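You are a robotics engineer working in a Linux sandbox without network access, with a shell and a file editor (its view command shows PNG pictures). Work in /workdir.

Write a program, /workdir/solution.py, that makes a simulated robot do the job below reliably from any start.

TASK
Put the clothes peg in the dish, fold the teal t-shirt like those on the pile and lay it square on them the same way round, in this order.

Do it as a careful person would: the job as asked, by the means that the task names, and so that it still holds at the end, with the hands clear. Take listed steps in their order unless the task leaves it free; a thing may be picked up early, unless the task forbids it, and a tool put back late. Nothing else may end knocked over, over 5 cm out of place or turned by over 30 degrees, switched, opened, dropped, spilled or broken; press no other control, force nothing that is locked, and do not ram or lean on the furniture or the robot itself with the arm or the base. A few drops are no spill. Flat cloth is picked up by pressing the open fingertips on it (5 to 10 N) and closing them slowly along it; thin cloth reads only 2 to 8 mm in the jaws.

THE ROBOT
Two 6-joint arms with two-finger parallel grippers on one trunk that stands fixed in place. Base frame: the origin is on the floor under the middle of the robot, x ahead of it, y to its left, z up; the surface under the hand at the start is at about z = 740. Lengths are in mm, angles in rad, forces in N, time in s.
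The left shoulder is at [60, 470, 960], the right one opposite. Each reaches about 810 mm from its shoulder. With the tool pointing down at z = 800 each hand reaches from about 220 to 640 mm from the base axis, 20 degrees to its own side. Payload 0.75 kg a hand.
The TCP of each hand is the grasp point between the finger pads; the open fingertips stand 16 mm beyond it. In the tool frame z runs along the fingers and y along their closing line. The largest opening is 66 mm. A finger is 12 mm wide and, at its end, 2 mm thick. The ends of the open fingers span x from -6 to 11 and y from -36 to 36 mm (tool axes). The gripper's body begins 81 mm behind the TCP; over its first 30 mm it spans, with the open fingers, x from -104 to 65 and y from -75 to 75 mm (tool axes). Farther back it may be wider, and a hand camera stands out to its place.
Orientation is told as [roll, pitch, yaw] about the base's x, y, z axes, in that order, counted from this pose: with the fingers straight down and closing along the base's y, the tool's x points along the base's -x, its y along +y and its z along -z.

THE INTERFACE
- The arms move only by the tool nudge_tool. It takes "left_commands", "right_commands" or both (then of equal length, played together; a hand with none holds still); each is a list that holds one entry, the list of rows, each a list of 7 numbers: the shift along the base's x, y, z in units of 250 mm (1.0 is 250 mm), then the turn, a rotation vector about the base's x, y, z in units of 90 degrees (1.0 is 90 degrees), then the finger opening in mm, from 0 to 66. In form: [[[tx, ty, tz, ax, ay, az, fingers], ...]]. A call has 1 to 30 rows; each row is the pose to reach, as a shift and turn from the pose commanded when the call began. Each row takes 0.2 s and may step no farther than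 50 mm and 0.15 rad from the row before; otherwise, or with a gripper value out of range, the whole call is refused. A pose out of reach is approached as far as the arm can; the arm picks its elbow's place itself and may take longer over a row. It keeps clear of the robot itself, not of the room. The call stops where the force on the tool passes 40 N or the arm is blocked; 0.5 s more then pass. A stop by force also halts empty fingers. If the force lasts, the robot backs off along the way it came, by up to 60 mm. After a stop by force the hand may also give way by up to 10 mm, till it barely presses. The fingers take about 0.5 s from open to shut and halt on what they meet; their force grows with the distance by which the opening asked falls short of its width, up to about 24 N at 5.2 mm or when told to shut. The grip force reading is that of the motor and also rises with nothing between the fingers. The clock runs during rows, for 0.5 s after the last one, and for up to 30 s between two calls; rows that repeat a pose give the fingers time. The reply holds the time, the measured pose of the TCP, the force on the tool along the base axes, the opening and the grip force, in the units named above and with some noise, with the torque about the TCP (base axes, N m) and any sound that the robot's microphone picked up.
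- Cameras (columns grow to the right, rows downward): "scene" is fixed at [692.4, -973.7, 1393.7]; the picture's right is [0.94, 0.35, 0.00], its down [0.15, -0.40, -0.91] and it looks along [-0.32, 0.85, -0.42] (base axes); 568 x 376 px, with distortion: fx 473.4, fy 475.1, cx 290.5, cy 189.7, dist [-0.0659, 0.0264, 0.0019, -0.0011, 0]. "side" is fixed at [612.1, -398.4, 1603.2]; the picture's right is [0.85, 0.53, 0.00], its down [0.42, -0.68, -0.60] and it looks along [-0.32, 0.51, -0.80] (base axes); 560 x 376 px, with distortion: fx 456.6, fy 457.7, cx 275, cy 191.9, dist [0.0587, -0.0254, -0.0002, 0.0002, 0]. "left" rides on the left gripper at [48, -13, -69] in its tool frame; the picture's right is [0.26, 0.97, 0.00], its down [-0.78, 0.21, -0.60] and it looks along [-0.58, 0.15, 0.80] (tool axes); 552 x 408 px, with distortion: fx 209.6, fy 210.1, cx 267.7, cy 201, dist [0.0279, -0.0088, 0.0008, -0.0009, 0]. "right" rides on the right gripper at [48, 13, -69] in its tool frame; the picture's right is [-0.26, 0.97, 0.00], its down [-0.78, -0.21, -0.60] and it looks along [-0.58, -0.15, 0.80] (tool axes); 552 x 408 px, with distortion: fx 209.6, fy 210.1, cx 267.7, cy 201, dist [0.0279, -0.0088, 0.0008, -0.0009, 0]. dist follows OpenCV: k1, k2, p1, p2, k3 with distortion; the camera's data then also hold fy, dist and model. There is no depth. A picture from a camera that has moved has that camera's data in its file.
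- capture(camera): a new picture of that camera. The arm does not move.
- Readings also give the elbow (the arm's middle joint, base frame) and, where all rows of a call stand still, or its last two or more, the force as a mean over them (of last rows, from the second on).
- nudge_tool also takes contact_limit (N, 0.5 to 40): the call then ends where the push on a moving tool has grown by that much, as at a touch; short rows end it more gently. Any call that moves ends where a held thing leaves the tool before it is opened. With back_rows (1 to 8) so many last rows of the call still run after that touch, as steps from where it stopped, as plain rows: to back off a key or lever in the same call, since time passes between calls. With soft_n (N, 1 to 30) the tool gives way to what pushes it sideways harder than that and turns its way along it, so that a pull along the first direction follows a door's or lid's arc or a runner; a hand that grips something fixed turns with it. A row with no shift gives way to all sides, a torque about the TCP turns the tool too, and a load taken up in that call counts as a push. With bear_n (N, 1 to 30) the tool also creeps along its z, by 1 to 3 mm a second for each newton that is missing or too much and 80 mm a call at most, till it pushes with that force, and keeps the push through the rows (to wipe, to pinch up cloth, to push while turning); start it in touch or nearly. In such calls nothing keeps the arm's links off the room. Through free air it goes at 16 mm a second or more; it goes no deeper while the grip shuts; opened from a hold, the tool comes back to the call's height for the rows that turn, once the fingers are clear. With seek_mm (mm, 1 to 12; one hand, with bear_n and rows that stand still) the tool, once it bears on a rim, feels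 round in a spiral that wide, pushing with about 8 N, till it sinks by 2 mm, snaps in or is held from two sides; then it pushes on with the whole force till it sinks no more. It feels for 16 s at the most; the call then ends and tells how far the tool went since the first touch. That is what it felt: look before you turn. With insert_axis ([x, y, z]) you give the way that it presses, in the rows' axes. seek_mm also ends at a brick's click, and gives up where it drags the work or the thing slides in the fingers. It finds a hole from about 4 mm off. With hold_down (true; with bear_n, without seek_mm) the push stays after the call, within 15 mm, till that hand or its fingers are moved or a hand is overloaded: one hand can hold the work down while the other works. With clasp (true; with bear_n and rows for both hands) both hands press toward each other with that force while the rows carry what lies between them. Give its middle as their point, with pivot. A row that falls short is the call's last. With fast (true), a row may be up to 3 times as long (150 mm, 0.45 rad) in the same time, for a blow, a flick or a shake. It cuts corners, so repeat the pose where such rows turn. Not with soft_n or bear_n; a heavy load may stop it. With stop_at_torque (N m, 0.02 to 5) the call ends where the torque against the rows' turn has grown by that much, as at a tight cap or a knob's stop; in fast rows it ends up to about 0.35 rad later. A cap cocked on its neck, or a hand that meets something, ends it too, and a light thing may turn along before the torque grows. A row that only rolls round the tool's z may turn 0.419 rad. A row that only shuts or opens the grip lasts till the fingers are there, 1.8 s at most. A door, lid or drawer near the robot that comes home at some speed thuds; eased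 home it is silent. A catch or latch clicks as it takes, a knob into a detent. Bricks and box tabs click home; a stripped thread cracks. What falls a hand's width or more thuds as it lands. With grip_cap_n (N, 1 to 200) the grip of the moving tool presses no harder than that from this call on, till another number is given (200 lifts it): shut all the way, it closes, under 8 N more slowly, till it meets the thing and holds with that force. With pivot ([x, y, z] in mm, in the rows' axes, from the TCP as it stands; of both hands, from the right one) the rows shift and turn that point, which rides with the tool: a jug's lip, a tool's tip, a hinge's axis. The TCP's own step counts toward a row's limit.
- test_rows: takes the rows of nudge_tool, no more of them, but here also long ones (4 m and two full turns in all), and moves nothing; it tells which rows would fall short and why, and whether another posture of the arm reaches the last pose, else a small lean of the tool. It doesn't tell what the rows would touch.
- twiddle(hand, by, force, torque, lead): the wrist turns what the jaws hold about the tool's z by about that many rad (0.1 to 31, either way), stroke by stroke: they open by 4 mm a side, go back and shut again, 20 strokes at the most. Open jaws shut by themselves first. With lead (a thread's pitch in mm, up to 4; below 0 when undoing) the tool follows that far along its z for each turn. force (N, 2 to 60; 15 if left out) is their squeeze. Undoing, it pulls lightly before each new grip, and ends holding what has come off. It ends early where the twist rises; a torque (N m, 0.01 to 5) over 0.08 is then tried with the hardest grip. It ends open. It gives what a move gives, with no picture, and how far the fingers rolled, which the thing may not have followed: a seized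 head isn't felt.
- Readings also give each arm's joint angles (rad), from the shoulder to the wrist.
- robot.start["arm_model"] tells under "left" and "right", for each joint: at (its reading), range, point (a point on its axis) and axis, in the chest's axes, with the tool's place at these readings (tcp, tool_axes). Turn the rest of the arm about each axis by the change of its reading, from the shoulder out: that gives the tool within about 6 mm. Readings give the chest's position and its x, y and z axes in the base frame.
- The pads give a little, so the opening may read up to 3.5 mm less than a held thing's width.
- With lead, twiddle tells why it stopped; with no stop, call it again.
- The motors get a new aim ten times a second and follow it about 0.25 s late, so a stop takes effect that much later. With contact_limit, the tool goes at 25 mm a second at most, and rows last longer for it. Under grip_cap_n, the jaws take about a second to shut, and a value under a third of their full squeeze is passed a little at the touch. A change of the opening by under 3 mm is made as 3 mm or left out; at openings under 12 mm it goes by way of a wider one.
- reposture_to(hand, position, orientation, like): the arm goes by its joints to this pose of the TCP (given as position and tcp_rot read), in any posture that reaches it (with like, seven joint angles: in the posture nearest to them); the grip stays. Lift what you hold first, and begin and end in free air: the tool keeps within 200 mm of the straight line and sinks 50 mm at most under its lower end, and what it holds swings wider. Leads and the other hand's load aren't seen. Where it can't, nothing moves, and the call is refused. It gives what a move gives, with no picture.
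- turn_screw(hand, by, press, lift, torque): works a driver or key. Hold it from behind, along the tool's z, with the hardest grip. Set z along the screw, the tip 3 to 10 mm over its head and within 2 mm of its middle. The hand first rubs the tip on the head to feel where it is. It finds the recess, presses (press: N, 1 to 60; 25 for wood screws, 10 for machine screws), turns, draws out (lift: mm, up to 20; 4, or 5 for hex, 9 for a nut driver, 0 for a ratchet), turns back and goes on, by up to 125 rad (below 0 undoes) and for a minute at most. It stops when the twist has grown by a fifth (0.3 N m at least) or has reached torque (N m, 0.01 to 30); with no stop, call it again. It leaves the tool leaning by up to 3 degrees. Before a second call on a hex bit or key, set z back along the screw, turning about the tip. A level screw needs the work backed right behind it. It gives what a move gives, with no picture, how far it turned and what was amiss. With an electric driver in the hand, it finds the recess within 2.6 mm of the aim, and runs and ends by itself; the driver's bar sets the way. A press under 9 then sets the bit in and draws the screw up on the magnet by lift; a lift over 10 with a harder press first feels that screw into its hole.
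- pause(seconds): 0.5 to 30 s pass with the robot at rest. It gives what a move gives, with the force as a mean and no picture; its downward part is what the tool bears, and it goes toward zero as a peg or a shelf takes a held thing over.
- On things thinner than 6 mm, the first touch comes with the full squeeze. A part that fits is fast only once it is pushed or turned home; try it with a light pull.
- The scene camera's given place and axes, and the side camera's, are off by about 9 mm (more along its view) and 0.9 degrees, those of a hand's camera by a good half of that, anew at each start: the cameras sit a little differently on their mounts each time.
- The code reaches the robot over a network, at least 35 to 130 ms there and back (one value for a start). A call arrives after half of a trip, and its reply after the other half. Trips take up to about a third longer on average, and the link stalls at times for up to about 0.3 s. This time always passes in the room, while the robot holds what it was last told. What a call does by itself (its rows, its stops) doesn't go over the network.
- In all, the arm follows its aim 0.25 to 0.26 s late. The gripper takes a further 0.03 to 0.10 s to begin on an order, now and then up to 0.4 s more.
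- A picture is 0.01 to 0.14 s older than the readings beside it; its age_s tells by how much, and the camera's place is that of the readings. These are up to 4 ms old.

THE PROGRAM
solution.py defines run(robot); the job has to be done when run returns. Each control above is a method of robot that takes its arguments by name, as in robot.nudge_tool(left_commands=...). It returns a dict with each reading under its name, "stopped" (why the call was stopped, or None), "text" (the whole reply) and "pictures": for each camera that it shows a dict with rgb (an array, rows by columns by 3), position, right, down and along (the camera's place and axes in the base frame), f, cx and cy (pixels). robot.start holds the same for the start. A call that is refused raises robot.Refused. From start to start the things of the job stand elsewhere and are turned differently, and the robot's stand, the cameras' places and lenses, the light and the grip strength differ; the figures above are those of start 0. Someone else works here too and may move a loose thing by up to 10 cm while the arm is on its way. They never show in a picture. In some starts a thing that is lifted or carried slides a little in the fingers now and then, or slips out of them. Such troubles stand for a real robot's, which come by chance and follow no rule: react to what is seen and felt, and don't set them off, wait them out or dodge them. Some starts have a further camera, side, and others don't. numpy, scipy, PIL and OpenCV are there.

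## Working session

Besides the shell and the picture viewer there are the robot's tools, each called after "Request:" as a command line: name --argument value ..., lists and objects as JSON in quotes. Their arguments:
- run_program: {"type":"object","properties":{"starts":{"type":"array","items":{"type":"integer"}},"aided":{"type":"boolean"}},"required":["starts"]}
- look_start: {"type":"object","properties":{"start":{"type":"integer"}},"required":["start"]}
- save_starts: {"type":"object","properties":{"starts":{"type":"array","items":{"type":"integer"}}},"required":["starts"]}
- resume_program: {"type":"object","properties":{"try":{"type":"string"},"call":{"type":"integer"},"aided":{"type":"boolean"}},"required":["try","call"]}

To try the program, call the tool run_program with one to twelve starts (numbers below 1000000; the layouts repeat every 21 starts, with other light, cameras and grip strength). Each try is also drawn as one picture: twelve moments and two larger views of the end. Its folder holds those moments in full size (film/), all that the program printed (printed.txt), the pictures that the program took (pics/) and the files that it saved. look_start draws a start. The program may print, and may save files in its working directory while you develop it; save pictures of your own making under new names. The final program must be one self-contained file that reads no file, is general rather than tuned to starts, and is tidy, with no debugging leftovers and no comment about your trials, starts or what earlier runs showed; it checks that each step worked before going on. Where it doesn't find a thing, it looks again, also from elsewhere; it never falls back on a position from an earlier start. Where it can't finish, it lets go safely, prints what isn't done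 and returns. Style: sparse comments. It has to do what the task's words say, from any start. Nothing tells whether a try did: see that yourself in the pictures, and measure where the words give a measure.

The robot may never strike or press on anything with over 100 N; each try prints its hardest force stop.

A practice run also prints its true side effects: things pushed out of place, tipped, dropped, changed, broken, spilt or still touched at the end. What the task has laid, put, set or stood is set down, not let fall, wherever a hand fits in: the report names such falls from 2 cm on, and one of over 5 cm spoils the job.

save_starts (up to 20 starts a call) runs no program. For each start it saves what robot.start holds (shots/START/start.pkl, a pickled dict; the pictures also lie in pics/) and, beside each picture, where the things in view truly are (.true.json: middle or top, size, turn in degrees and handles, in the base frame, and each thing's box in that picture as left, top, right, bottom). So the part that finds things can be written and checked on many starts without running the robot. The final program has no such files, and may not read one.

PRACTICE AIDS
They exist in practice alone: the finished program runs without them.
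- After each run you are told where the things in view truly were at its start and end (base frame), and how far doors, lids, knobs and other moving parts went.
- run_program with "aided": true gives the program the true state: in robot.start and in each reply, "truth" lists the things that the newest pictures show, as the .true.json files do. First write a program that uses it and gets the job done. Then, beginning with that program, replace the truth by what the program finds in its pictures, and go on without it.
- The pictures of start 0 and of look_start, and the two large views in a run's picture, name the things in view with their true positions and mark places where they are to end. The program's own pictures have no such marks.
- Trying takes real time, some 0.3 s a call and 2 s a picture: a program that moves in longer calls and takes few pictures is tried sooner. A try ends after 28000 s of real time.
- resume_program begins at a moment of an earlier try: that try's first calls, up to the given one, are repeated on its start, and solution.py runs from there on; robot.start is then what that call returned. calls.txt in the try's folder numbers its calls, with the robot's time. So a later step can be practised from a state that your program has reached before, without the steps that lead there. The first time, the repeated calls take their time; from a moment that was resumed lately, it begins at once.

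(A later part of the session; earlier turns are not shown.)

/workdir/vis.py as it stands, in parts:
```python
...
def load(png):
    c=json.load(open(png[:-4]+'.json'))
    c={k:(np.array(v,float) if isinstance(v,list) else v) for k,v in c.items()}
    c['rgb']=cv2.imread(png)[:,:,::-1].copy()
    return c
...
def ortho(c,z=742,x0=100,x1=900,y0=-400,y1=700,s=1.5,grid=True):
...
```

Request:
run_program --starts '[0,31,57,76,88,108,131,155]' --aided true

```text
start 0: the program ran to its end; ended at 80 s after 57 calls; force stops 0; side effects: none; picture: runs/007_start0/film.png
truly, at the start (base frame, mm): clothes peg middle [393.0, -178.0, 748.0], turned 162.0 degrees; class dish top [545.0, 460.0, 745.0], turned -90.0 degrees; teal t-shirt middle [468.0, 90.0, 742.0], its own corners (two of the hem, then the upper outer ends) [[237.0, 257.0, 742.0], [237.0, -76.0, 742.0], [583.0, -162.0, 743.0], [583.0, 342.0, 743.0]], the middle of its top edge [671.0, 90.0, 742.0], 100% lying open; folded teal t-shirt middle [361.0, 442.0, 771.0], turned -84.0 degrees; folded teal t-shirt middle [361.0, 448.0, 750.0], turned -87.0 degrees; dish middle [545.0, 460.0, 755.0], turned -90.0 degrees; napkin middle [440.0, -330.0, 755.0], its own corners [[436.0, -238.0, 741.0], [396.0, -324.0, 741.0], [435.0, -487.0, 741.0], [569.0, -301.0, 741.0]], 31% lying open; flavour card middle [255.0, -410.0, 773.0], turned -90.0 degrees
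truly, at the end (base frame, mm): clothes peg middle [393.0, -178.0, 748.0], turned 162.0 degrees; class dish top [545.0, 460.0, 745.0], turned -90.0 degrees; teal t-shirt middle [369.0, 498.0, 785.0], its own corners (two of the hem, then the upper outer ends) [[424.0, 547.0, 755.0], [367.0, 423.0, 783.0], [509.0, 422.0, 742.0], [404.0, 468.0, 808.0]], the middle of its top edge [454.0, 503.0, 773.0], 26% lying open; napkin middle [440.0, -330.0, 755.0], its own corners [[436.0, -238.0, 741.0], [396.0, -324.0, 741.0], [435.0, -487.0, 741.0], [569.0, -301.0, 741.0]], 31% lying open; flavour card middle [255.0, -410.0, 773.0], turned -90.0 degrees; folded teal t-shirt middle [348.0, 428.0, 771.0], turned -91.0 degrees; folded teal t-shirt middle [349.0, 427.0, 750.0], turned -92.0 degrees; iced petit four middle [277.0, -530.0, 764.0], turned -96.0 degrees; dish middle [545.0, 460.0, 755.0], turned -90.0 degrees; sample plate middle [277.0, -645.0, 743.0], turned -90.0 degrees; door lever middle [39.0, 672.0, 1021.0], turned to -0.0 degrees (shut 0.0, open 40.0)
truly, parts that move: door lever turns from 0 (shut) to 40 (open) degrees: -0 at the start, -0 to -0 on the way, -0 at the end

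start 31: the program ran to its end; ended at 83 s after 58 calls; force stops 0; side effects: none; picture: runs/007_start31/film.png
truly, at the start (base frame, mm): clothes peg middle [293.0, -223.0, 748.0], turned -11.0 degrees; class dish top [545.0, 460.0, 745.0], turned -90.0 degrees; teal t-shirt middle [468.0, 90.0, 742.0], its own corners (two of the hem, then the upper outer ends) [[237.0, 256.0, 742.0], [237.0, -77.0, 742.0], [583.0, -163.0, 743.0], [583.0, 342.0, 743.0]], the middle of its top edge [671.0, 90.0, 742.0], 100% lying open; folded teal t-shirt middle [348.0, 486.0, 771.0], turned -89.0 degrees; folded teal t-shirt middle [346.0, 490.0, 750.0], turned -91.0 degrees; dish middle [545.0, 460.0, 755.0], turned -90.0 degrees
truly, at the end (base frame, mm): clothes peg middle [293.0, -223.0, 748.0], turned -11.0 degrees; class dish top [545.0, 460.0, 745.0], turned -90.0 degrees; teal t-shirt middle [587.0, 111.0, 764.0], its own corners (two of the hem, then the upper outer ends) [[536.0, 264.0, 743.0], [497.0, -18.0, 744.0], [649.0, 170.0, 741.0], [619.0, 80.0, 769.0]], the middle of its top edge [657.0, 122.0, 747.0], 30% lying open; flavour card middle [255.0, -410.0, 773.0], turned -90.0 degrees; napkin middle [440.0, -330.0, 755.0], its own corners [[436.0, -238.0, 741.0], [396.0, -324.0, 741.0], [434.0, -487.0, 741.0], [569.0, -301.0, 741.0]], 31% lying open; folded teal t-shirt middle [328.0, 485.0, 771.0], turned -95.0 degrees; folded teal t-shirt middle [338.0, 479.0, 750.0], turned -96.0 degrees; iced petit four middle [277.0, -530.0, 764.0], turned -96.0 degrees; dish middle [545.0, 460.0, 755.0], turned -90.0 degrees; door lever middle [39.0, 672.0, 1021.0], turned to -0.0 degrees (shut 0.0, open 40.0); sample plate middle [277.0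, -645.0, 743.0], turned -90.0 degrees
truly, parts that move: door lever turns from 0 (shut) to 40 (open) degrees: -0 at the start, -0 to -0 on the way, -0 at the end

start 57: the program ran to its end; ended at 99 s after 60 calls; force stops 0; side effects: none; picture: runs/007_start57/film.png
truly, at the start (base frame, mm): clothes peg middle [277.0, -178.0, 748.0], turned 3.0 degrees; class dish top [545.0, 560.0, 745.0], turned -90.0 degrees; teal t-shirt middle [468.0, 190.0, 742.0], its own corners (two of the hem, then the upper outer ends) [[237.0, 357.0, 742.0], [237.0, 24.0, 742.0], [583.0, -62.0, 743.0], [583.0, 442.0, 743.0]], the middle of its top edge [671.0, 190.0, 742.0], 100% lying open; folded teal t-shirt middle [354.0, 558.0, 771.0], turned -89.0 degrees; folded teal t-shirt middle [353.0, 561.0, 750.0], turned -92.0 degrees; dish middle [545.0, 560.0, 755.0], turned -90.0 degrees; napkin middle [440.0, -230.0, 755.0], its own corners [[436.0, -138.0, 741.0], [396.0, -224.0, 741.0], [435.0, -387.0, 741.0], [569.0, -201.0, 741.0]], 31% lying open; flavour card middle [255.0, -310.0, 773.0], turned -90.0 degrees
truly, at the end (base frame, mm): clothes peg middle [277.0, -178.0, 748.0], turned 3.0 degrees; class dish top [545.0, 560.0, 745.0], turned -90.0 degrees; teal t-shirt middle [381.0, 640.0, 775.0], its own corners (two of the hem, then the upper outer ends) [[407.0, 665.0, 742.0], [404.0, 541.0, 783.0], [500.0, 551.0, 752.0], [439.0, 639.0, 754.0]], the middle of its top edge [452.0, 632.0, 753.0], 26% lying open; flavour card middle [255.0, -310.0, 773.0], turned -90.0 degrees; iced petit four middle [277.0, -430.0, 764.0], turned -96.0 degrees; napkin middle [440.0, -230.0, 755.0], its own corners [[436.0, -138.0, 741.0],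 [396.0, -224.0, 741.0], [435.0, -387.0, 741.0], [569.0, -201.0, 741.0]], 31% lying open; folded teal t-shirt middle [342.0, 552.0, 771.0], turned -95.0 degrees; folded teal t-shirt middle [353.0, 545.0, 750.0], turned -94.0 degrees; sample plate middle [277.0, -545.0, 743.0], turned -90.0 degrees; dish middle [545.0, 560.0, 755.0], turned -90.0 degrees; door lever middle [39.0, 772.0, 1021.0], turned to -0.0 degrees (shut 0.0, open 40.0)
truly, parts that move: door lever turns from 0 (shut) to 40 (open) degrees: -0 at the start, -0 to -0 on the way, -0 at the end

start 76: the program ran to its end; ended at 86 s after 61 calls; force stops 0; side effects: none; picture: runs/007_start76/film.png
truly, at the start (base frame, mm): clothes peg middle [287.0, -173.0, 748.0], turned -17.0 degrees; class dish top [495.0, 460.0, 745.0], turned -90.0 degrees; teal t-shirt middle [418.0, 90.0, 742.0], its own corners (two of the hem, then the upper outer ends) [[187.0, 257.0, 742.0], [187.0, -76.0, 742.0], [533.0, -162.0, 743.0], [533.0, 342.0, 743.0]], the middle of its top edge [621.0, 90.0, 742.0], 100% lying open; folded teal t-shirt middle [310.0, 419.0, 771.0], turned -93.0 degrees; folded teal t-shirt middle [308.0, 419.0, 750.0], turned -96.0 degrees; dish middle [495.0, 460.0, 755.0], turned -90.0 degrees; napkin middle [390.0, -330.0, 755.0], its own corners [[386.0, -238.0, 741.0], [346.0, -324.0, 741.0], [385.0, -487.0, 741.0], [519.0, -301.0, 741.0]], 31% lying open
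truly, at the end (base frame, mm): clothes peg middle [287.0, -173.0, 748.0], turned -17.0 degrees; class dish top [495.0, 460.0, 745.0], turned -90.0 degrees; teal t-shirt middle [569.0, 113.0, 759.0], its own corners (two of the hem, then the upper outer ends) [[520.0, 269.0, 742.0], [443.0, 11.0, 742.0], [635.0, 194.0, 741.0], [603.0, 111.0, 770.0]], the middle of its top edge [654.0, 144.0, 760.0], 33% lying open; napkin middle [390.0, -330.0, 755.0], its own corners [[386.0, -238.0, 741.0], [346.0, -324.0, 741.0], [385.0, -487.0, 741.0], [519.0, -301.0, 741.0]], 31% lying open; flavour card middle [205.0, -410.0, 773.0], turned -90.0 degrees; folded teal t-shirt middle [323.0, 415.0, 771.0], turned -87.0 degrees; folded teal t-shirt middle [324.0, 418.0, 750.0], turned -86.0 degrees; iced petit four middle [227.0, -530.0, 764.0], turned -96.0 degrees; dish middle [495.0, 460.0, 755.0], turned -90.0 degrees; sample plate middle [227.0, -645.0, 743.0], turned -90.0 degrees; door lever middle [-11.0, 672.0, 1021.0], turned to -0.0 degrees (shut 0.0, open 40.0)
truly, parts that move: door lever turns from 0 (shut) to 40 (open) degrees: -0 at the start, -0 to -0 on the way, -0 at the end

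start 88: the program ran to its end; ended at 84 s after 56 calls; force stops 0; side effects: none; picture: runs/007_start88/film.png
truly, at the start (base frame, mm): clothes peg middle [334.0, -112.0, 748.0], turned 7.0 degrees; class dish top [545.0, 460.0, 745.0], turned -90.0 degrees; teal t-shirt middle [468.0, 90.0, 742.0], its own corners (two of the hem, then the upper outer ends) [[237.0, 256.0, 742.0], [237.0, -77.0, 742.0], [583.0, -163.0, 743.0], [583.0, 342.0, 743.0]], the middle of its top edge [671.0, 90.0, 742.0], 100% lying open; folded teal t-shirt middle [363.0, 433.0, 771.0], turned -86.0 degrees; folded teal t-shirt middle [364.0, 439.0, 750.0], turned -88.0 degrees; dish middle [545.0, 460.0, 755.0], turned -90.0 degrees; napkin middle [440.0, -330.0, 755.0], its own corners [[436.0, -238.0, 741.0], [396.0, -324.0, 741.0], [434.0, -487.0, 741.0], [569.0, -301.0, 741.0]], 31% lying open
truly, at the end (base frame, mm): clothes peg middle [360.0, -145.0, 748.0], turned 26.0 degrees; class dish top [545.0, 460.0, 745.0], turned -90.0 degrees; teal t-shirt middle [359.0, 513.0, 781.0], its own corners (two of the hem, then the upper outer ends) [[398.0, 534.0, 742.0], [354.0, 401.0, 785.0], [495.0, 426.0, 746.0], [398.0, 506.0, 798.0]], the middle of its top edge [428.0, 535.0, 754.0], 25% lying open; flavour card middle [255.0, -410.0, 773.0], turned -90.0 degrees; napkin middle [440.0, -330.0, 755.0], its own corners [[436.0, -238.0, 741.0], [396.0, -324.0, 741.0], [434.0, -487.0, 741.0], [569.0, -301.0, 741.0]], 31% lying open; folded teal t-shirt middle [330.0, 426.0, 771.0], turned -87.0 degrees; folded teal t-shirt middle [338.0, 427.0, 750.0], turned -88.0 degrees; iced petit four middle [277.0, -530.0, 764.0], turned -96.0 degrees; dish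 middle [545.0, 460.0, 755.0], turned -90.0 degrees; iced petit four middle [277.0, -607.0, 763.0], turned -92.0 degrees; sample plate middle [277.0, -645.0, 743.0], turned -90.0 degrees; door lever middle [39.0, 672.0, 1021.0], turned to -0.0 degrees (shut 0.0, open 40.0)
truly, parts that move: door lever turns from 0 (shut) to 40 (open) degrees: -0 at the start, -0 to -0 on the way, -0 at the end

start 108: the program ran to its end; ended at 85 s after 61 calls; force stops 0; side effects: none; picture: runs/007_start108/film.png
truly, at the start (base frame, mm): clothes peg middle [244.0, -123.0, 748.0], turned 8.0 degrees; class dish top [495.0, 510.0, 745.0], turned -90.0 degrees; teal t-shirt middle [418.0, 140.0, 742.0], its own corners (two of the hem, then the upper outer ends) [[187.0, 307.0, 742.0], [187.0, -26.0, 742.0], [533.0, -112.0, 743.0], [533.0, 392.0, 743.0]], the middle of its top edge [621.0, 140.0, 742.0], 100% lying open; folded teal t-shirt middle [309.0, 528.0, 771.0], turned -93.0 degrees; dish middle [495.0, 510.0, 755.0], turned -90.0 degrees; folded teal t-shirt middle [307.0, 528.0, 750.0], turned -96.0 degrees; napkin middle [390.0, -280.0, 755.0], its own corners [[386.0, -188.0, 741.0], [346.0, -274.0, 741.0], [385.0, -437.0, 741.0], [519.0, -251.0, 741.0]], 31% lying open; flavour card middle [205.0, -360.0, 773.0], turned -90.0 degrees
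truly, at the end (base frame, mm): clothes peg middle [244.0, -123.0, 748.0], turned 8.0 degrees; class dish top [495.0, 510.0, 745.0], turned -90.0 degrees; teal t-shirt middle [419.0, 470.0, 772.0], its own corners (two of the hem, then the upper outer ends) [[475.0, 604.0, 763.0], [268.0, 619.0, 772.0], [511.0, 401.0, 741.0], [393.0, 392.0, 748.0]], the middle of its top edge [444.0, 388.0, 746.0], 32% lying open; napkin middle [390.0, -280.0, 755.0], its own corners [[386.0, -188.0, 741.0], [346.0, -274.0, 741.0], [385.0, -437.0, 741.0], [519.0, -251.0, 741.0]], 31% lying open; flavour card middle [205.0, -360.0, 773.0], turned -90.0 degrees; folded teal t-shirt middle [304.0, 525.0, 771.0], turned -92.0 degrees; iced petit four middle [227.0, -480.0, 764.0], turned -96.0 degrees; folded teal t-shirt middle [311.0, 525.0, 750.0], turned -87.0 degrees; dish middle [495.0, 510.0, 755.0], turned -90.0 degrees; sample plate middle [227.0, -595.0, 743.0], turned -90.0 degrees; door lever middle [-11.0, 722.0, 1021.0], turned to -0.0 degrees (shut 0.0, open 40.0)
truly, parts that move: door lever turns from 0 (shut) to 40 (open) degrees: -0 at the start, -0 to -0 on the way, -0 at the end

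start 131: the program ran to its end; ended at 90 s after 58 calls; force stops 0; side effects: none; picture: runs/007_start131/film.png
truly, at the start (base frame, mm): clothes peg middle [334.0, -154.0, 748.0], turned 2.0 degrees; class dish top [545.0, 460.0, 745.0], turned -90.0 degrees; teal t-shirt middle [468.0, 90.0, 742.0], its own corners (two of the hem, then the upper outer ends) [[237.0, 257.0, 742.0], [237.0, -76.0, 742.0], [583.0, -162.0, 743.0], [583.0, 342.0, 743.0]], the middle of its top edge [671.0, 90.0, 742.0], 100% lying open; folded teal t-shirt middle [357.0, 435.0, 771.0], turned -91.0 degrees; folded teal t-shirt middle [355.0, 437.0, 750.0], turned -94.0 degrees; dish middle [545.0, 460.0, 755.0], turned -90.0 degrees; napkin middle [440.0, -330.0, 755.0], its own corners [[436.0, -238.0, 741.0], [396.0, -324.0, 741.0], [435.0, -487.0, 741.0], [569.0, -301.0, 741.0]], 31% lying open
truly, at the end (base frame, mm): clothes peg middle [334.0, -157.0, 748.0], turned 5.0 degrees; class dish top [545.0, 460.0, 745.0], turned -90.0 degrees; teal t-shirt middle [410.0, 487.0, 779.0], its own corners (two of the hem, then the upper outer ends) [[433.0, 557.0, 742.0], [431.0, 329.0, 779.0], [489.0, 365.0, 741.0], [456.0, 505.0, 769.0]], the middle of its top edge [480.0, 516.0, 744.0], 27% lying open; flavour card middle [255.0, -410.0, 773.0], turned -90.0 degrees; napkin middle [440.0, -330.0, 755.0], its own corners [[436.0, -238.0, 741.0], [396.0, -324.0, 741.0], [435.0, -487.0, 741.0], [569.0, -301.0, 741.0]], 31% lying open; folded teal t-shirt middle [341.0, 425.0, 771.0], turned -90.0 degrees; folded teal t-shirt middle [348.0, 423.0, 750.0], turned -92.0 degrees; iced petit four middle [277.0, -530.0, 764.0], turned -96.0 degrees;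 dish middle [545.0, 460.0, 755.0], turned -90.0 degrees; sample plate middle [277.0, -645.0, 743.0], turned -90.0 degrees; door lever middle [39.0, 672.0, 1021.0], turned to -0.0 degrees (shut 0.0, open 40.0)
truly, parts that move: door lever turns from 0 (shut) to 40 (open) degrees: -0 at the start, -0 to -0 on the way, -0 at the end

start 155: the program ran to its end; ended at 78 s after 56 calls; force stops 0; side effects: none; picture: runs/007_start155/film.png
truly, at the start (base frame, mm): clothes peg middle [282.0, -152.0, 748.0], turned 2.0 degrees; class dish top [545.0, 460.0, 745.0], turned -90.0 degrees; teal t-shirt middle [468.0, 90.0, 742.0], its own corners (two of the hem, then the upper outer ends) [[237.0, 256.0, 742.0], [237.0, -77.0, 742.0], [583.0, -163.0, 743.0], [583.0, 342.0, 743.0]], the middle of its top edge [671.0, 90.0, 742.0], 100% lying open; folded teal t-shirt middle [357.0, 453.0, 771.0], turned -93.0 degrees; folded teal t-shirt middle [355.0, 453.0, 750.0], turned -96.0 degrees; dish middle [545.0, 460.0, 755.0], turned -90.0 degrees; napkin middle [440.0, -330.0, 755.0], its own corners [[436.0, -238.0, 741.0], [396.0, -324.0, 741.0], [434.0, -487.0, 741.0], [569.0, -301.0, 741.0]], 31% lying open
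truly, at the end (base frame, mm): clothes peg middle [284.0, -162.0, 748.0], turned -6.0 degrees; class dish top [545.0, 460.0, 745.0], turned -90.0 degrees; teal t-shirt middle [374.0, 445.0, 785.0], its own corners (two of the hem, then the upper outer ends) [[411.0, 558.0, 742.0], [422.0, 367.0, 761.0], [410.0, 356.0, 741.0], [409.0, 534.0, 788.0]], the middle of its top edge [481.0, 466.0, 801.0], 38% lying open; flavour card middle [255.0, -410.0, 773.0], turned -90.0 degrees; napkin middle [440.0, -330.0, 755.0], its own corners [[436.0, -238.0, 741.0], [396.0, -324.0, 741.0], [434.0, -487.0, 741.0], [569.0, -301.0, 741.0]], 31% lying open; folded teal t-shirt middle [343.0, 454.0, 771.0], turned -81.0 degrees; folded teal t-shirt middle [348.0, 451.0, 750.0], turned -78.0 degrees; iced petit four middle [277.0, -530.0, 764.0], turned -96.0 degrees; dish middle [545.0, 460.0, 755.0], turned -90.0 degrees; iced petit four middle [277.0, -607.0, 763.0], turned -92.0 degrees; sample plate middle [277.0, -645.0, 743.0], turned -90.0 degrees; door lever middle [39.0, 672.0, 1021.0], turned to -0.0 degrees (shut 0.0, open 40.0); iced petit four middle [277.0, -684.0, 763.0], turned -86.0 degrees
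truly, parts that move: door lever turns from 0 (shut) to 40 (open) degrees: -0 at the start, -0 to -0 on the way, -0 at the end
```

```bash
cd /workdir; cut -c1-165 runs/007_start0/notes.txt | grep -v "pile \[" | sed -n 10,48p; ls runs/007_start0/pics | grep png | tr '\n' ' '; cat > tv.py <<'E'
import sys,glob,cv2,numpy as np
from vis import *
def pics(d,cam): return sorted(glob.glob(f'runs/{d}/pics/*_{cam}.png'))
def top(f,z,x0,x1,y0,y1,s):
    im=ortho(load(f),z,x0,x1,y0,y1,s)
    cv2.putText(im,f.split('/')[1][4:]+' '+f.split('/')[-1][:3],(30,12),0,.4,(0,0,0),1)
    return im
def grid(ims,cols,out='v/m.png'):
    h=max(i.shape[0] for i in ims); w=max(i.shape[1] for i in ims)
    ims=[np.pad(i,((0,h-i.shape[0]),(0,w-i.shape[1]),(0,0))) for i in ims]
    while len(ims)%cols: ims.append(np.zeros_like(ims[0]))
    cv2.imwrite(out,np.vstack([np.hstack(ims[i:i+cols]) for i in range(0,len(ims),cols)]))
E
python3 - <<'E'
from tv import *
ims=[]
for s in (0,31,57,76,88,108,131,155):
    p=pics(f'007_start{s}','left'); ims.append(top(p[2],752,170,720,-170,240,1.3))
grid(ims,4)
E
```

```text
[13] press t=15.3 r=124 |r 262,69,743 lag=-2,3,-8 F=1,-1,5 gap=30.4
[14] press t=16.1 r=131 |r 262,69,742 lag=-3,2,-14 F=-2,-5,11 gap=30.8
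[15] close t=18.7 r=173 |r 263,73,742 lag=-4,-2,-14 F=3,6,11 gap=3.4
[16] up t=21.8 r=246 |l 608,129,1097 lag=-3,4,23 F=8,-6,3 gap=3.0 |r 248,62,1100 lag=-4,-2,17 F=2,1,-4 gap=3.0
[17] down t=24.8 r=291 |l 638,-31,915 lag=1,-2,8 F=-4,4,0 gap=3.0 |r 278,-108,919 lag=-0,2,1 F=5,7,-1 gap=2.7
[18] back t=27.9 r=338 |l 598,155,755 lag=2,-0,2 F=-8,4,2 gap=3.0 |r 242,75,755 lag=-2,7,-1 F=-4,-13,2 gap=2.7
[19] release t=29.7 r=355 |l 595,158,802 lag=5,-4,25 F=3,-2,-3 gap=30.0 |r 239,73,808 lag=0,9,16 F=1,1,-3 gap=29.6
[20]  t=32.1 r=358 |l 503,200,939 lag=-3,-0,11 F=11,-7,-0 gap=65.7 |r 349,-301,954 lag=1,1,-4 F=4,3,1 gap=32.7
[21] view t=34.7 r=361 |l 438,4,994 lag=-0,-1,16 F=-2,2,-2 gap=65.7
   shirt own [[208, 40, 742], [237, -24, 742], [550, 109, 741], [564, -1, 746]] neck [642.0, 82.0, 742.0] top 767.0 open 0.52
   shirt own [[208, 40, 742], [237, -24, 742], [550, 109, 741], [564, -1, 746]] neck [642.0, 82.0, 742.0] top 767.0 open 0.52
M [437.39528601  25.61360315 740.        ] 0.22212780624792955 neck v 9.92545913649734
[24] to pile t=38.6 r=368 |l 359,561,787 lag=2,1,-7 F=1,-0,2 gap=65.7
[25] settle t=39.4 r=370 |l 359,561,778 lag=4,2,-4 F=-2,-1,2 gap=65.7
   shirt own [[208, 40, 742], [237, -24, 742], [550, 109, 741], [564, -1, 746]] neck [642.0, 82.0, 742.0] top 767.0 open 0.52
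[27] push t=43.1 r=378 |l 332,339,751 lag=2,-5,-6 F=-4,4,4 gap=65.7
[28] off t=44.6 r=380 |l 325,364,867 lag=5,0,3 F=-0,1,-4 gap=65.7
[29] view t=46.6 r=382 |l 329,112,1009 lag=1,-1,1 F=-4,6,-3 gap=65.7
   shirt own [[208, 40, 742], [237, -24, 742], [550, 109, 741], [564, -1, 746]] neck [642.0, 82.0, 742.0] top 767.0 open 0.52
   shirt own [[208, 40, 742], [237, -24, 742], [550, 109, 741], [564, -1, 746]] neck [642.0, 82.0, 742.0] top 767.0 open 0.52
[32] hover t=49.6 r=387 |l 419,101,767 lag=1,1,-2 F=2,-1,3 gap=33.8 |r 453,-53,769 lag=1,3,-4 F=-0,0,2 gap=32.7
[33] settle t=50.5 r=390 |l 419,101,765 lag=3,1,-2 F=-1,-0,3 gap=33.8 |r 452,-54,762 lag=3,7,-1 F=-8,-6,1 gap=32.7
[36] press t=52.5 r=408 |l 422,99,748 lag=-1,3,-12 F=-4,4,15 gap=34.2 |r 453,-54,746 lag=3,6,-9 F=-10,-11,12 gap=32.3
[37] close t=54.5 r=425 |l 422,97,749 lag=0,0,0 F=-1,0,3 gap=14.8 |r 457,-52,746 lag=0,0,0 F=-4,-3,2 gap=12.9 stopped in row 3 (left hand): the held thing left the t
[38] up t=58.3 r=450 |l 465,284,1042 lag=-6,4,3 F=8,-1,1 gap=3.4 |r 456,136,1040 lag=-5,-4,5 F=-4,-6,0 gap=0.0
[39] settle t=59.1 r=455 |l 458,286,1035 lag=-5,5,2 F=8,-2,2 gap=3.4 |r 455,133,1020 lag=-9,-5,20 F=10,14,2 gap=0.0
   shirt own [[451, 318, 825], [360, 204, 789], [492, 192, 741], [474, 230, 866]] neck [467.0, 261.0, 816.0] top 1038.0 open 0.15
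[42] lay t=63.1 r=483 |l 224,300,818 lag=-5,1,-10 F=2,0,3 gap=3.4 |r 215,141,795 lag=-4,3,13 F=2,12,-3 gap=0.0
[43] settle t=63.9 r=490 |l 219,301,807 lag=-5,1,-10 F=2,-0,3 gap=3.4 |r 211,142,800 lag=-4,6,18 F=0,2,-4 gap=0.0
[44] release t=65.7 r=501 |l 214,300,870 lag=0,1,-4 F=1,0,-4 gap=30.4 |r 213,144,870 lag=-6,3,19 F=0,0,-4 gap=30.0
[45]  t=68.3 r=504 |l 329,347,954 lag=1,3,-4 F=-5,2,-2 gap=66.1 |r 338,-298,958 lag=-8,-2,-8 F=4,3,0 gap=66.1
[46] view t=69.8 r=505 |l 324,191,1041 lag=-3,1,-1 F=-4,5,-2 gap=66.1
   shirt own [[393, 333, 755], [340, 208, 783], [489, 210, 741], [378, 247, 809]] neck [428.0, 283.0, 779.0] top 827.0 open 0.27
   shirt own [[393, 333, 755], [340, 208, 783], [489, 210, 741], [378, 247, 809]] neck [428.0, 283.0, 779.0] top 827.0 open 0.27
[50] to pile t=72.3 r=509 |l 325,87,787 lag=-4,0,-7 F=1,-1,2 gap=66.1
[51] settle t=73.1 r=510 |l 322,88,779 lag=-5,-1,-5 F=0,-0,2 gap=66.1
[52] push t=76.7 r=533 |l 355,337,748 lag=2,4,-4 F=4,-4,-5 gap=66.1
[53] off t=78.2 r=540 |l 360,311,878 lag=1,0,2 F=-0,-0,-4 gap=66.1
[54] view t=79.6 r=541 |l 364,385,1038 lag=-3,2,2 F=1,-0,-3 gap=66.1
000_left.png 000_right.png 000_scene.png 000_side.png 003_left.png 004_right.png 010_side.png 014_right.png 027_left.png 028_side.png 032_left.png 037_left.png 038_side.png 042_left.png 043_right.png 049_side.png 050_scene.png 057_left.png 058_side.png 059_scene.png 066_left.png 067_side.png 068_scene.png 
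```

View /workdir/v/m.png

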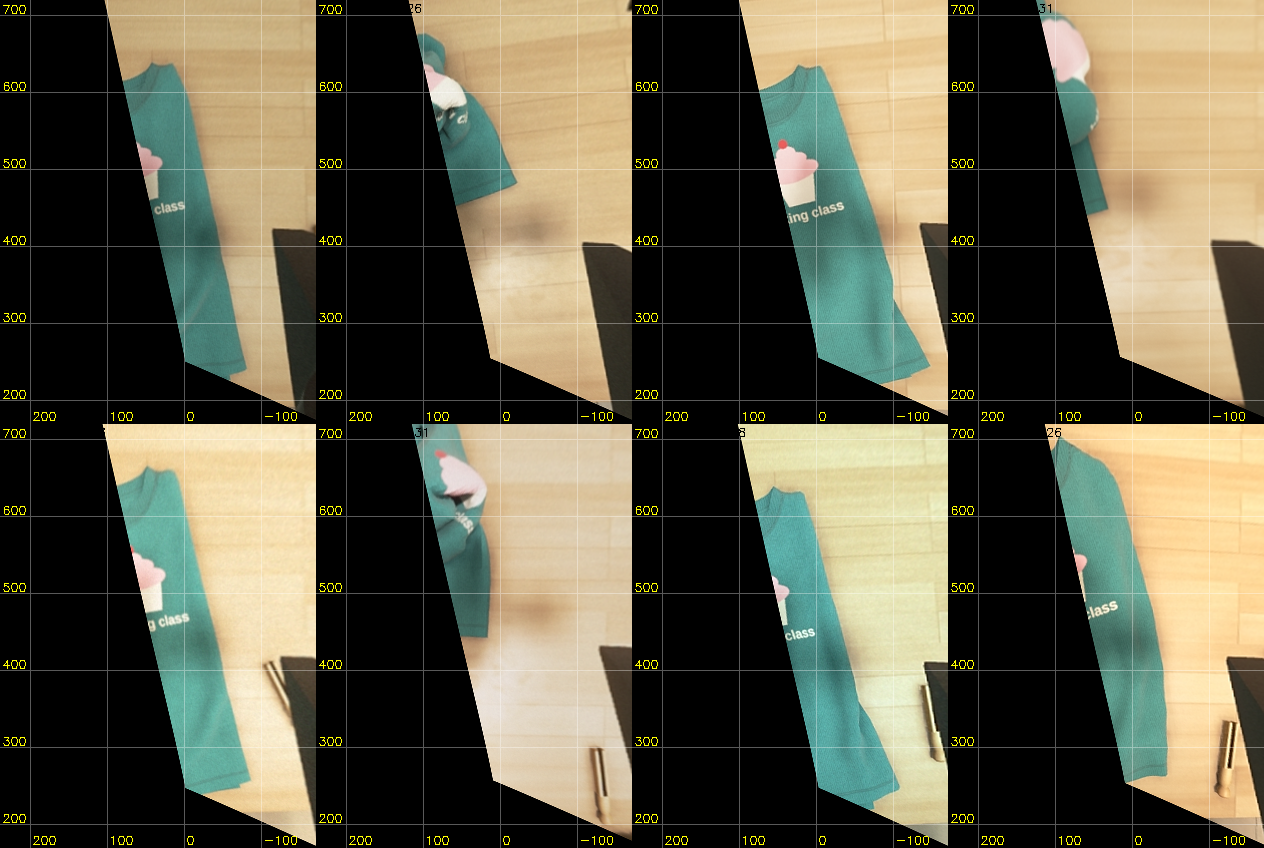

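```bash
cd /workdir; for s in 31 57 76 88 108 131 155; do echo $s; grep -E "close|stopped|short|\] up|drag|back|\] lay" runs/007_start$s/notes.txt | sed -E 's/ t=[0-9.]+ r=[0-9]+//; s/lag=[-0-9]+,[-0-9]+,/lz=/g; s/F=[-0-9]+,[-0-9]+,/Fz=/g' | cut -c1-190; done
```

```text
31
[6] close |l 646,177,744 lz=-4 Fz=7 gap=2.8 |r 272,-29,740 lz=-8 Fz=8 gap=3.1
[7] drag |l 610,180,743 lz=9 Fz=-0 gap=2.8 |r 327,-129,754 lz=1 Fz=-4 gap=3.1
[14] close |r 261,74,740 lz=-5 Fz=5 gap=0.0
[15] up |l 604,152,1095 lz=25 Fz=-3 gap=2.5 |r 252,52,1103 lz=14 Fz=-3 gap=0.0
[17] back |l 593,178,757 lz=0 Fz=2 gap=2.5 |r 240,63,753 lz=1 Fz=2 gap=0.0
[38] close |l 428,110,744 lz=-7 Fz=20 gap=0.0 |r 486,-32,734 lz=-6 Fz=5 gap=0.0
[39] up |l 449,281,1044 lz=1 Fz=-3 gap=0.0 |r 415,132,1037 lz=8 Fz=-4 gap=0.0
[43] lay |l 218,335,817 lz=0 Fz=3 gap=0.0 |r 189,182,816 lz=0 Fz=3 gap=0.0 right hand out of reach, approached as far as the arm can: row 15 (row 15: the arm would meet the robot's body; sho
[44] settle |l 217,335,806 lz=0 Fz=2 gap=0.0 |r 189,182,816 lz=0 Fz=2 gap=0.0 right hand out of reach, approached as far as the arm can: row 1 (row 1: the arm would meet the robot's body; sh
57
[8] close |l 642,279,744 lz=-7 Fz=8 gap=2.9 |r 271,73,738 lz=-14 Fz=11 gap=5.0
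[9] drag |l 607,182,745 lz=7 Fz=1 gap=2.8 |r 329,-126,755 lz=0 Fz=-3 gap=4.8
[17] close |r 265,69,738 lz=-13 Fz=9 gap=5.3
[18] up |l 609,129,1096 lz=24 Fz=1 gap=2.8 |r 248,65,1104 lz=13 Fz=-3 gap=3.1
[20] back |l 597,151,754 lz=3 Fz=2 gap=2.6 |r 238,73,755 lz=-1 Fz=1 gap=3.1
[40] close |l 425,95,751 lz=-13 Fz=13 gap=2.4 |r 458,-54,738 lz=-13 Fz=6 gap=0.0
[41] up |l 453,283,1041 lz=4 Fz=-3 gap=2.1 |r 419,118,1047 lz=-2 Fz=3 gap=0.0
[45] lay |l 221,331,814 lz=0 Fz=2 gap=2.1 |r 188,162,817 lz=0 Fz=2 gap=0.0 right hand out of reach, approached as far as the arm can: row 14 (row 14: the arm would meet the robot's body; sho
[46] settle |l 216,326,807 lz=0 Fz=3 gap=2.1 |r 189,162,815 lz=0 Fz=3 gap=0.0 right hand out of reach, approached as far as the arm can: row 1 (row 1: the arm would meet the robot's body; sh
76
[5] press |l 591,181,744 lz=0 Fz=1 gap=32.1 |r 220,-35,746 lz=0 Fz=2 gap=32.1 right hand out of reach, approached as far as the arm can: row 2 (row 2: the arm would meet the robot's body; sh
[6] press |l 593,180,743 lz=0 Fz=6 gap=32.1 |r 220,-35,744 lz=0 Fz=2 gap=32.1 right hand out of reach, approached as far as the arm can: row 1 (row 1: the arm would meet the robot's body; sh
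[7] press |l 594,180,742 lz=0 Fz=11 gap=32.1 |r 220,-34,744 lz=0 Fz=3 gap=32.1 right hand out of reach, approached as far as the arm can: row 1 (row 1: the arm would meet the robot's body; s
[8] close |l 595,179,742 lz=-0 Fz=10 gap=2.4 |r 220,-33,744 lz=-1 Fz=2 gap=0.0
[9] drag |l 605,176,743 lz=9 Fz=6 gap=2.4 |r 331,-121,748 lz=7 Fz=-4 gap=0.0
[13] settle |r 240,194,758 lz=0 Fz=3 gap=33.0 right hand out of reach, approached as far as the arm can: row 1 (row 1: the arm would meet the robot's body; short by 3.0 mm and 0.0 rad)
[15] press |r 240,194,757 lz=0 Fz=2 gap=33.0 right hand out of reach, approached as far as the arm can: row 1 (row 1: the arm would meet the robot's body; short by 9.0 mm and 0.0 rad)
[16] press |r 240,194,757 lz=0 Fz=3 gap=33.0 right hand out of reach, approached as far as the arm can: row 1 (row 1: the arm would meet the robot's body; short by 6.0 mm and 0.0 rad)
[17] press |r 240,194,757 lz=0 Fz=2 gap=33.0 right hand out of reach, approached as far as the arm can: row 1 (row 1: the arm would meet the robot's body; short by 6.0 mm and 0.0 rad)
[18] close |r 240,194,757 lz=0 Fz=2 gap=0.0
[19] up |l 601,155,1085 lz=35 Fz=2 gap=2.4 |r 246,58,1106 lz=11 Fz=-5 gap=0.0
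[21] back |l 587,176,748 lz=9 Fz=5 gap=2.4 |r 238,66,758 lz=-4 Fz=1 gap=0.0
[41] close |l 441,116,742 lz=6 Fz=4 gap=0.0 |r 489,-30,738 lz=-6 Fz=6 gap=0.0
[42] up |l 466,326,1032 lz=13 Fz=1 gap=0.0 |r 472,166,1041 lz=4 Fz=-2 gap=0.0
[46] lay |l 226,320,807 lz=1 Fz=4 gap=0.0 |r 231,151,794 lz=14 Fz=-4 gap=0.0
88
[6] close |l 644,181,744 lz=-4 Fz=7 gap=3.1 |r 273,-25,742 lz=-15 Fz=11 gap=3.6
[7] drag |l 611,182,744 lz=8 Fz=0 gap=2.9 |r 328,-129,753 lz=2 Fz=-4 gap=3.2
[14] close |r 264,67,742 lz=-11 Fz=10 gap=3.9
[15] up |l 607,128,1097 lz=23 Fz=-1 gap=2.7 |r 248,63,1102 lz=15 Fz=-2 gap=3.7
[17] back |l 596,153,755 lz=2 Fz=3 gap=2.7 |r 240,75,756 lz=-2 Fz=2 gap=3.7
[36] close |l 425,91,745 lz=-8 Fz=8 gap=6.5 |r 453,-43,741 lz=-5 Fz=4 gap=0.0
[37] up |l 463,289,1039 lz=6 Fz=2 gap=4.2 |r 456,144,1043 lz=2 Fz=4 gap=0.0
[41] lay |l 224,300,816 lz=-8 Fz=3 gap=4.2 |r 215,146,792 lz=16 Fz=-4 gap=0.0
108
[5] press |l 590,232,743 lz=0 Fz=3 gap=32.0 |r 222,18,746 lz=0 Fz=3 gap=32.0 right hand out of reach, approached as far as the arm can: row 2 (row 2: the arm would meet the robot's body; sho
[6] press |l 591,232,742 lz=0 Fz=7 gap=32.0 |r 222,18,746 lz=0 Fz=2 gap=32.0 right hand out of reach, approached as far as the arm can: row 1 (row 1: the arm would meet the robot's body; sho
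[7] press |l 591,232,742 lz=0 Fz=7 gap=32.0 |r 222,18,746 lz=0 Fz=2 gap=32.0 right hand out of reach, approached as far as the arm can: row 1 (row 1: the arm would meet the robot's body; sho
[8] close |l 592,230,742 lz=-1 Fz=7 gap=3.2 |r 221,18,745 lz=-0 Fz=3 gap=0.0
[9] drag |l 611,176,745 lz=7 Fz=2 gap=3.2 |r 328,-128,747 lz=8 Fz=-4 gap=0.0
[12] hover |r 257,243,779 lz=0 Fz=2 gap=33.0 right hand out of reach, approached as far as the arm can: row 18 (row 18: the arm would meet the robot's body; short by 23.0 mm and 0.105 rad)
[13] settle |r 256,243,779 lz=0 Fz=2 gap=33.0 right hand out of reach, approached as far as the arm can: row 1 (row 1: the arm would meet the robot's body; short by 19.0 mm and 0.0 rad)
[15] press |r 256,243,779 lz=0 Fz=2 gap=33.0 right hand out of reach, approached as far as the arm can: row 1 (row 1: the arm would meet the robot's body; short by 18.0 mm and 0.0 rad)
[16] press |r 256,243,777 lz=0 Fz=2 gap=33.0 right hand out of reach, approached as far as the arm can: row 1 (row 1: the arm would meet the robot's body; short by 5.0 mm and 0.0 rad)
[17] press |r 256,242,776 lz=0 Fz=3 gap=33.0 right hand out of reach, approached as far as the arm can: row 1 (row 1: the arm would meet the robot's body; short by 6.0 mm and 0.0 rad)
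[18] close |r 256,242,773 lz=2 Fz=4 gap=0.0
[19] up |l 606,155,1095 lz=25 Fz=-3 gap=3.2 |r 248,62,1111 lz=6 Fz=6 gap=0.0
[21] back |l 590,172,753 lz=4 Fz=4 gap=3.0 |r 240,68,755 lz=-1 Fz=1 gap=0.0
[41] close |l 458,108,745 lz=-6 Fz=9 gap=2.5 |r 495,-24,740 lz=-9 Fz=6 gap=0.0
[42] up |l 464,298,1035 lz=10 Fz=0 gap=2.5 |r 456,163,1047 lz=-2 Fz=3 gap=0.0
[46] lay |l 225,300,812 lz=-4 Fz=3 gap=2.5 |r 218,157,793 lz=15 Fz=-4 gap=0.0
131
[7] close |l 644,177,742 lz=-8 Fz=9 gap=3.3 |r 273,-25,742 lz=-15 Fz=12 gap=2.1
[8] drag |l 610,182,742 lz=10 Fz=-0 gap=3.3 |r 328,-129,752 lz=3 Fz=-4 gap=2.1
[15] close |r 267,71,742 lz=-8 Fz=6 gap=3.6
[16] up |l 606,129,1097 lz=23 Fz=-1 gap=3.3 |r 249,60,1101 lz=16 Fz=0 gap=3.6
[18] back |l 598,153,756 lz=1 Fz=1 gap=3.0 |r 241,74,753 lz=1 Fz=3 gap=3.6
[38] close |l 423,102,746 lz=-10 Fz=13 gap=6.3 |r 459,-60,739 lz=-7 Fz=6 gap=0.0
[39] up |l 463,290,1037 lz=8 Fz=-2 gap=1.8 |r 447,117,1042 lz=3 Fz=-1 gap=0.0
[43] lay |l 228,310,816 lz=-8 Fz=3 gap=2.1 |r 208,134,801 lz=7 Fz=-0 gap=0.0
155
[6] close |l 642,178,742 lz=-2 Fz=7 gap=2.7 |r 274,-24,745 lz=-17 Fz=11 gap=1.3
[7] drag |l 611,181,743 lz=9 Fz=0 gap=2.7 |r 327,-129,753 lz=2 Fz=-4 gap=1.3
[14] close |r 265,69,746 lz=-16 Fz=12 gap=1.9
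[15] up |l 605,154,1096 lz=24 Fz=-0 gap=2.7 |r 253,54,1108 lz=9 Fz=5 gap=1.7
[17] back |l 592,179,756 lz=1 Fz=2 gap=2.5 |r 242,65,756 lz=-2 Fz=2 gap=1.9
[36] close |l 430,119,742 lz=-2 Fz=5 gap=1.7 |r 486,-38,753 lz=-17 Fz=11 gap=2.1
[37] up |l 475,334,1039 lz=6 Fz=-1 gap=1.7 |r 487,161,1044 lz=1 Fz=2 gap=2.1
[41] lay |l 236,318,816 lz=-8 Fz=3 gap=1.7 |r 245,139,794 lz=14 Fz=-3 gap=1.9
```

```bash
cd /workdir; python3 - <<'E'
from tv import *
d='runs/007_start0/pics/'
ims=[cv2.imread(d+f+'.png') for f in ('000_left','003_left','014_right','042_left','043_right','037_left')]
ims=[cv2.resize(i,None,fx=.85,fy=.85,interpolation=cv2.INTER_AREA) for i in ims]
grid(ims,3)
E
cat runs/007_start0/pics/003_left.json; python3 -c "
import pickle;d=pickle.load(open('/workdir/shots/0/start.pkl','rb'));print(d.keys());print(d['arm_model']['left'])"
```

```text
{"position": [564.8, 175.6, 824.9], "right": [-0.1619, 0.9829, -0.0878], "down": [0.5405, 0.1628, 0.8254], "along": [0.8256, 0.0862, -0.5576], "f": 209.6, "cx": 267.7, "cy": 201.0, "fy": 210.1, "dist": [0.0279, -0.0088, 0.0008, -0.0009, 0], "model": "radial", "age_s": 0.035}dict_keys(['stopped', 'text', 'time_s', 'left_position', 'left_tcp_rot', 'left_ft_force', 'left_torque', 'left_finger_gap', 'left_gripper_force', 'left_joint angles', 'left_elbow', 'right_position', 'right_tcp_rot', 'right_ft_force', 'right_torque', 'right_finger_gap', 'right_gripper_force', 'right_joint angles', 'right_elbow', 'chest position', 'chest axes', 'pictures', 'arm_model'])
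{'at': [0.45623, 0.05079, 0.0, 1.73852, 0.0, 1.37323, 0.45221], 'range': [[-3.05433, 3.05433], [-1.81514, 1.22173], [0.0, 0.0], [0.03491, 3.10669], [-3.05433, 3.05433], [-1.8326, 2.19911], [-3.05433, 3.05433]], 'point': [[60.0, 470.0, -48.0], [60.0, 470.0, 0.0], [60.0, 470.0, 0.0], [127.1, 437.1, 296.6], [302.3, 351.1, 253.2], [390.0, 308.1, 231.6], [388.0, 309.0, 126.8]], 'axis': [[0.0, 0.0, -1.0], [0.4405, 0.8978, 0.0], [0.0, 0.0, 0.0], [0.4405, 0.8978, 0.0], [-0.8764, 0.43, 0.2168], [0.4405, 0.8978, 0.0], [0.0188, -0.0092, 0.9998]], 'slides': [False, False, False, False, False, False, False], 'tcp': [386.3, 309.9, 31.8], 'tool_axes': [[-0.9998, 0.0031, 0.018], [0.0033, 1.0, 0.0091], [-0.018, 0.0092, -0.9998]]}
```

View /workdir/v/m.png

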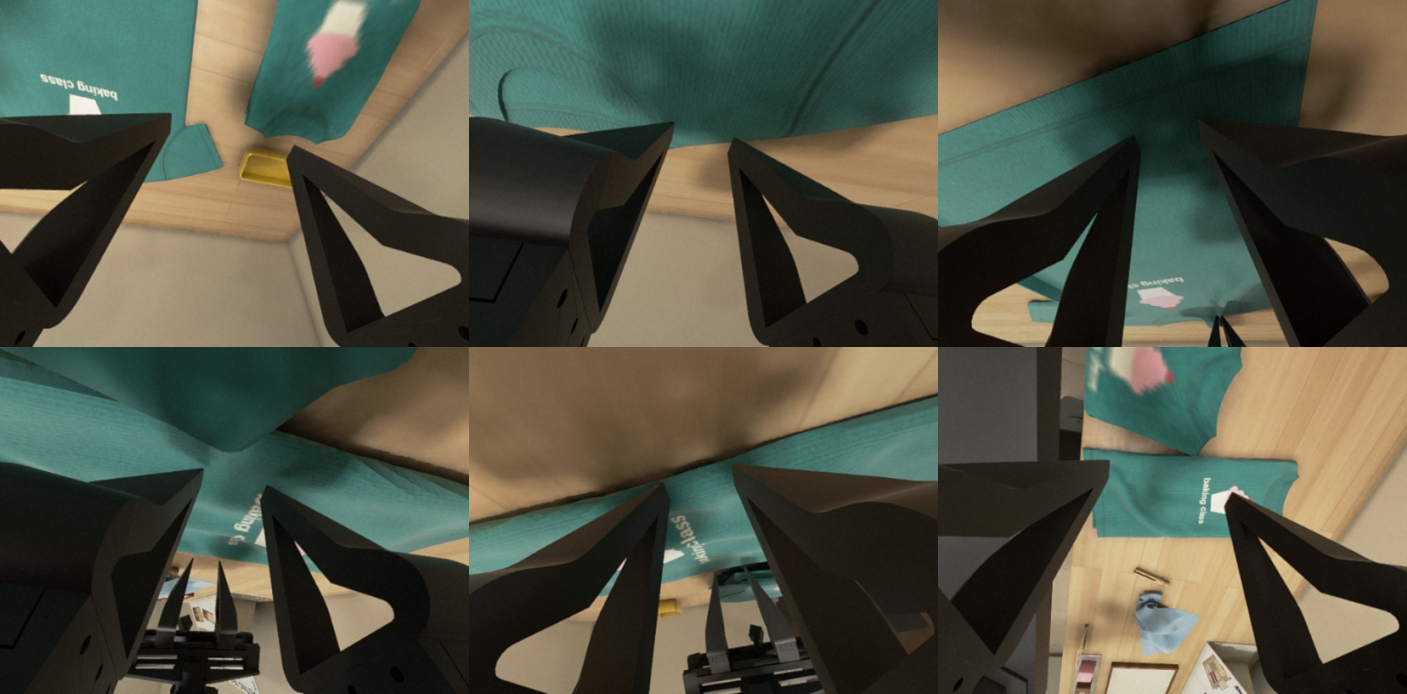

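```bash
cd /workdir; python3 - <<'E'
from tv import *
def hp(im):
    g=np.log(cv2.cvtColor(im,cv2.COLOR_BGR2GRAY).astype(np.float32)+10)
    g=cv2.GaussianBlur(g,(0,0),1)-cv2.GaussianBlur(g,(0,0),8)
    return cv2.cvtColor(np.clip(128+g*1500,0,255).astype(np.uint8),cv2.COLOR_GRAY2BGR)
ims=[]
for f in ['runs/007_start31/pics/','runs/007_start76/pics/','runs/007_start108/pics/']:
    p=pics(f.split('/')[1],'left'); s=pics(f.split('/')[1],'side')
    ims.append(hp(ortho(load(p[2]),740,200,850,-350,300,1.5,False)))
for f in ['runs/007_start31/pics/','runs/007_start76/pics/','runs/007_start108/pics/']:
    s=pics(f.split('/')[1],'side')
    ims.append(hp(ortho(load(s[-1]),740,200,850,-350,300,1.5,False)))
grid(ims,3)
E
```

```text
(no output)
```

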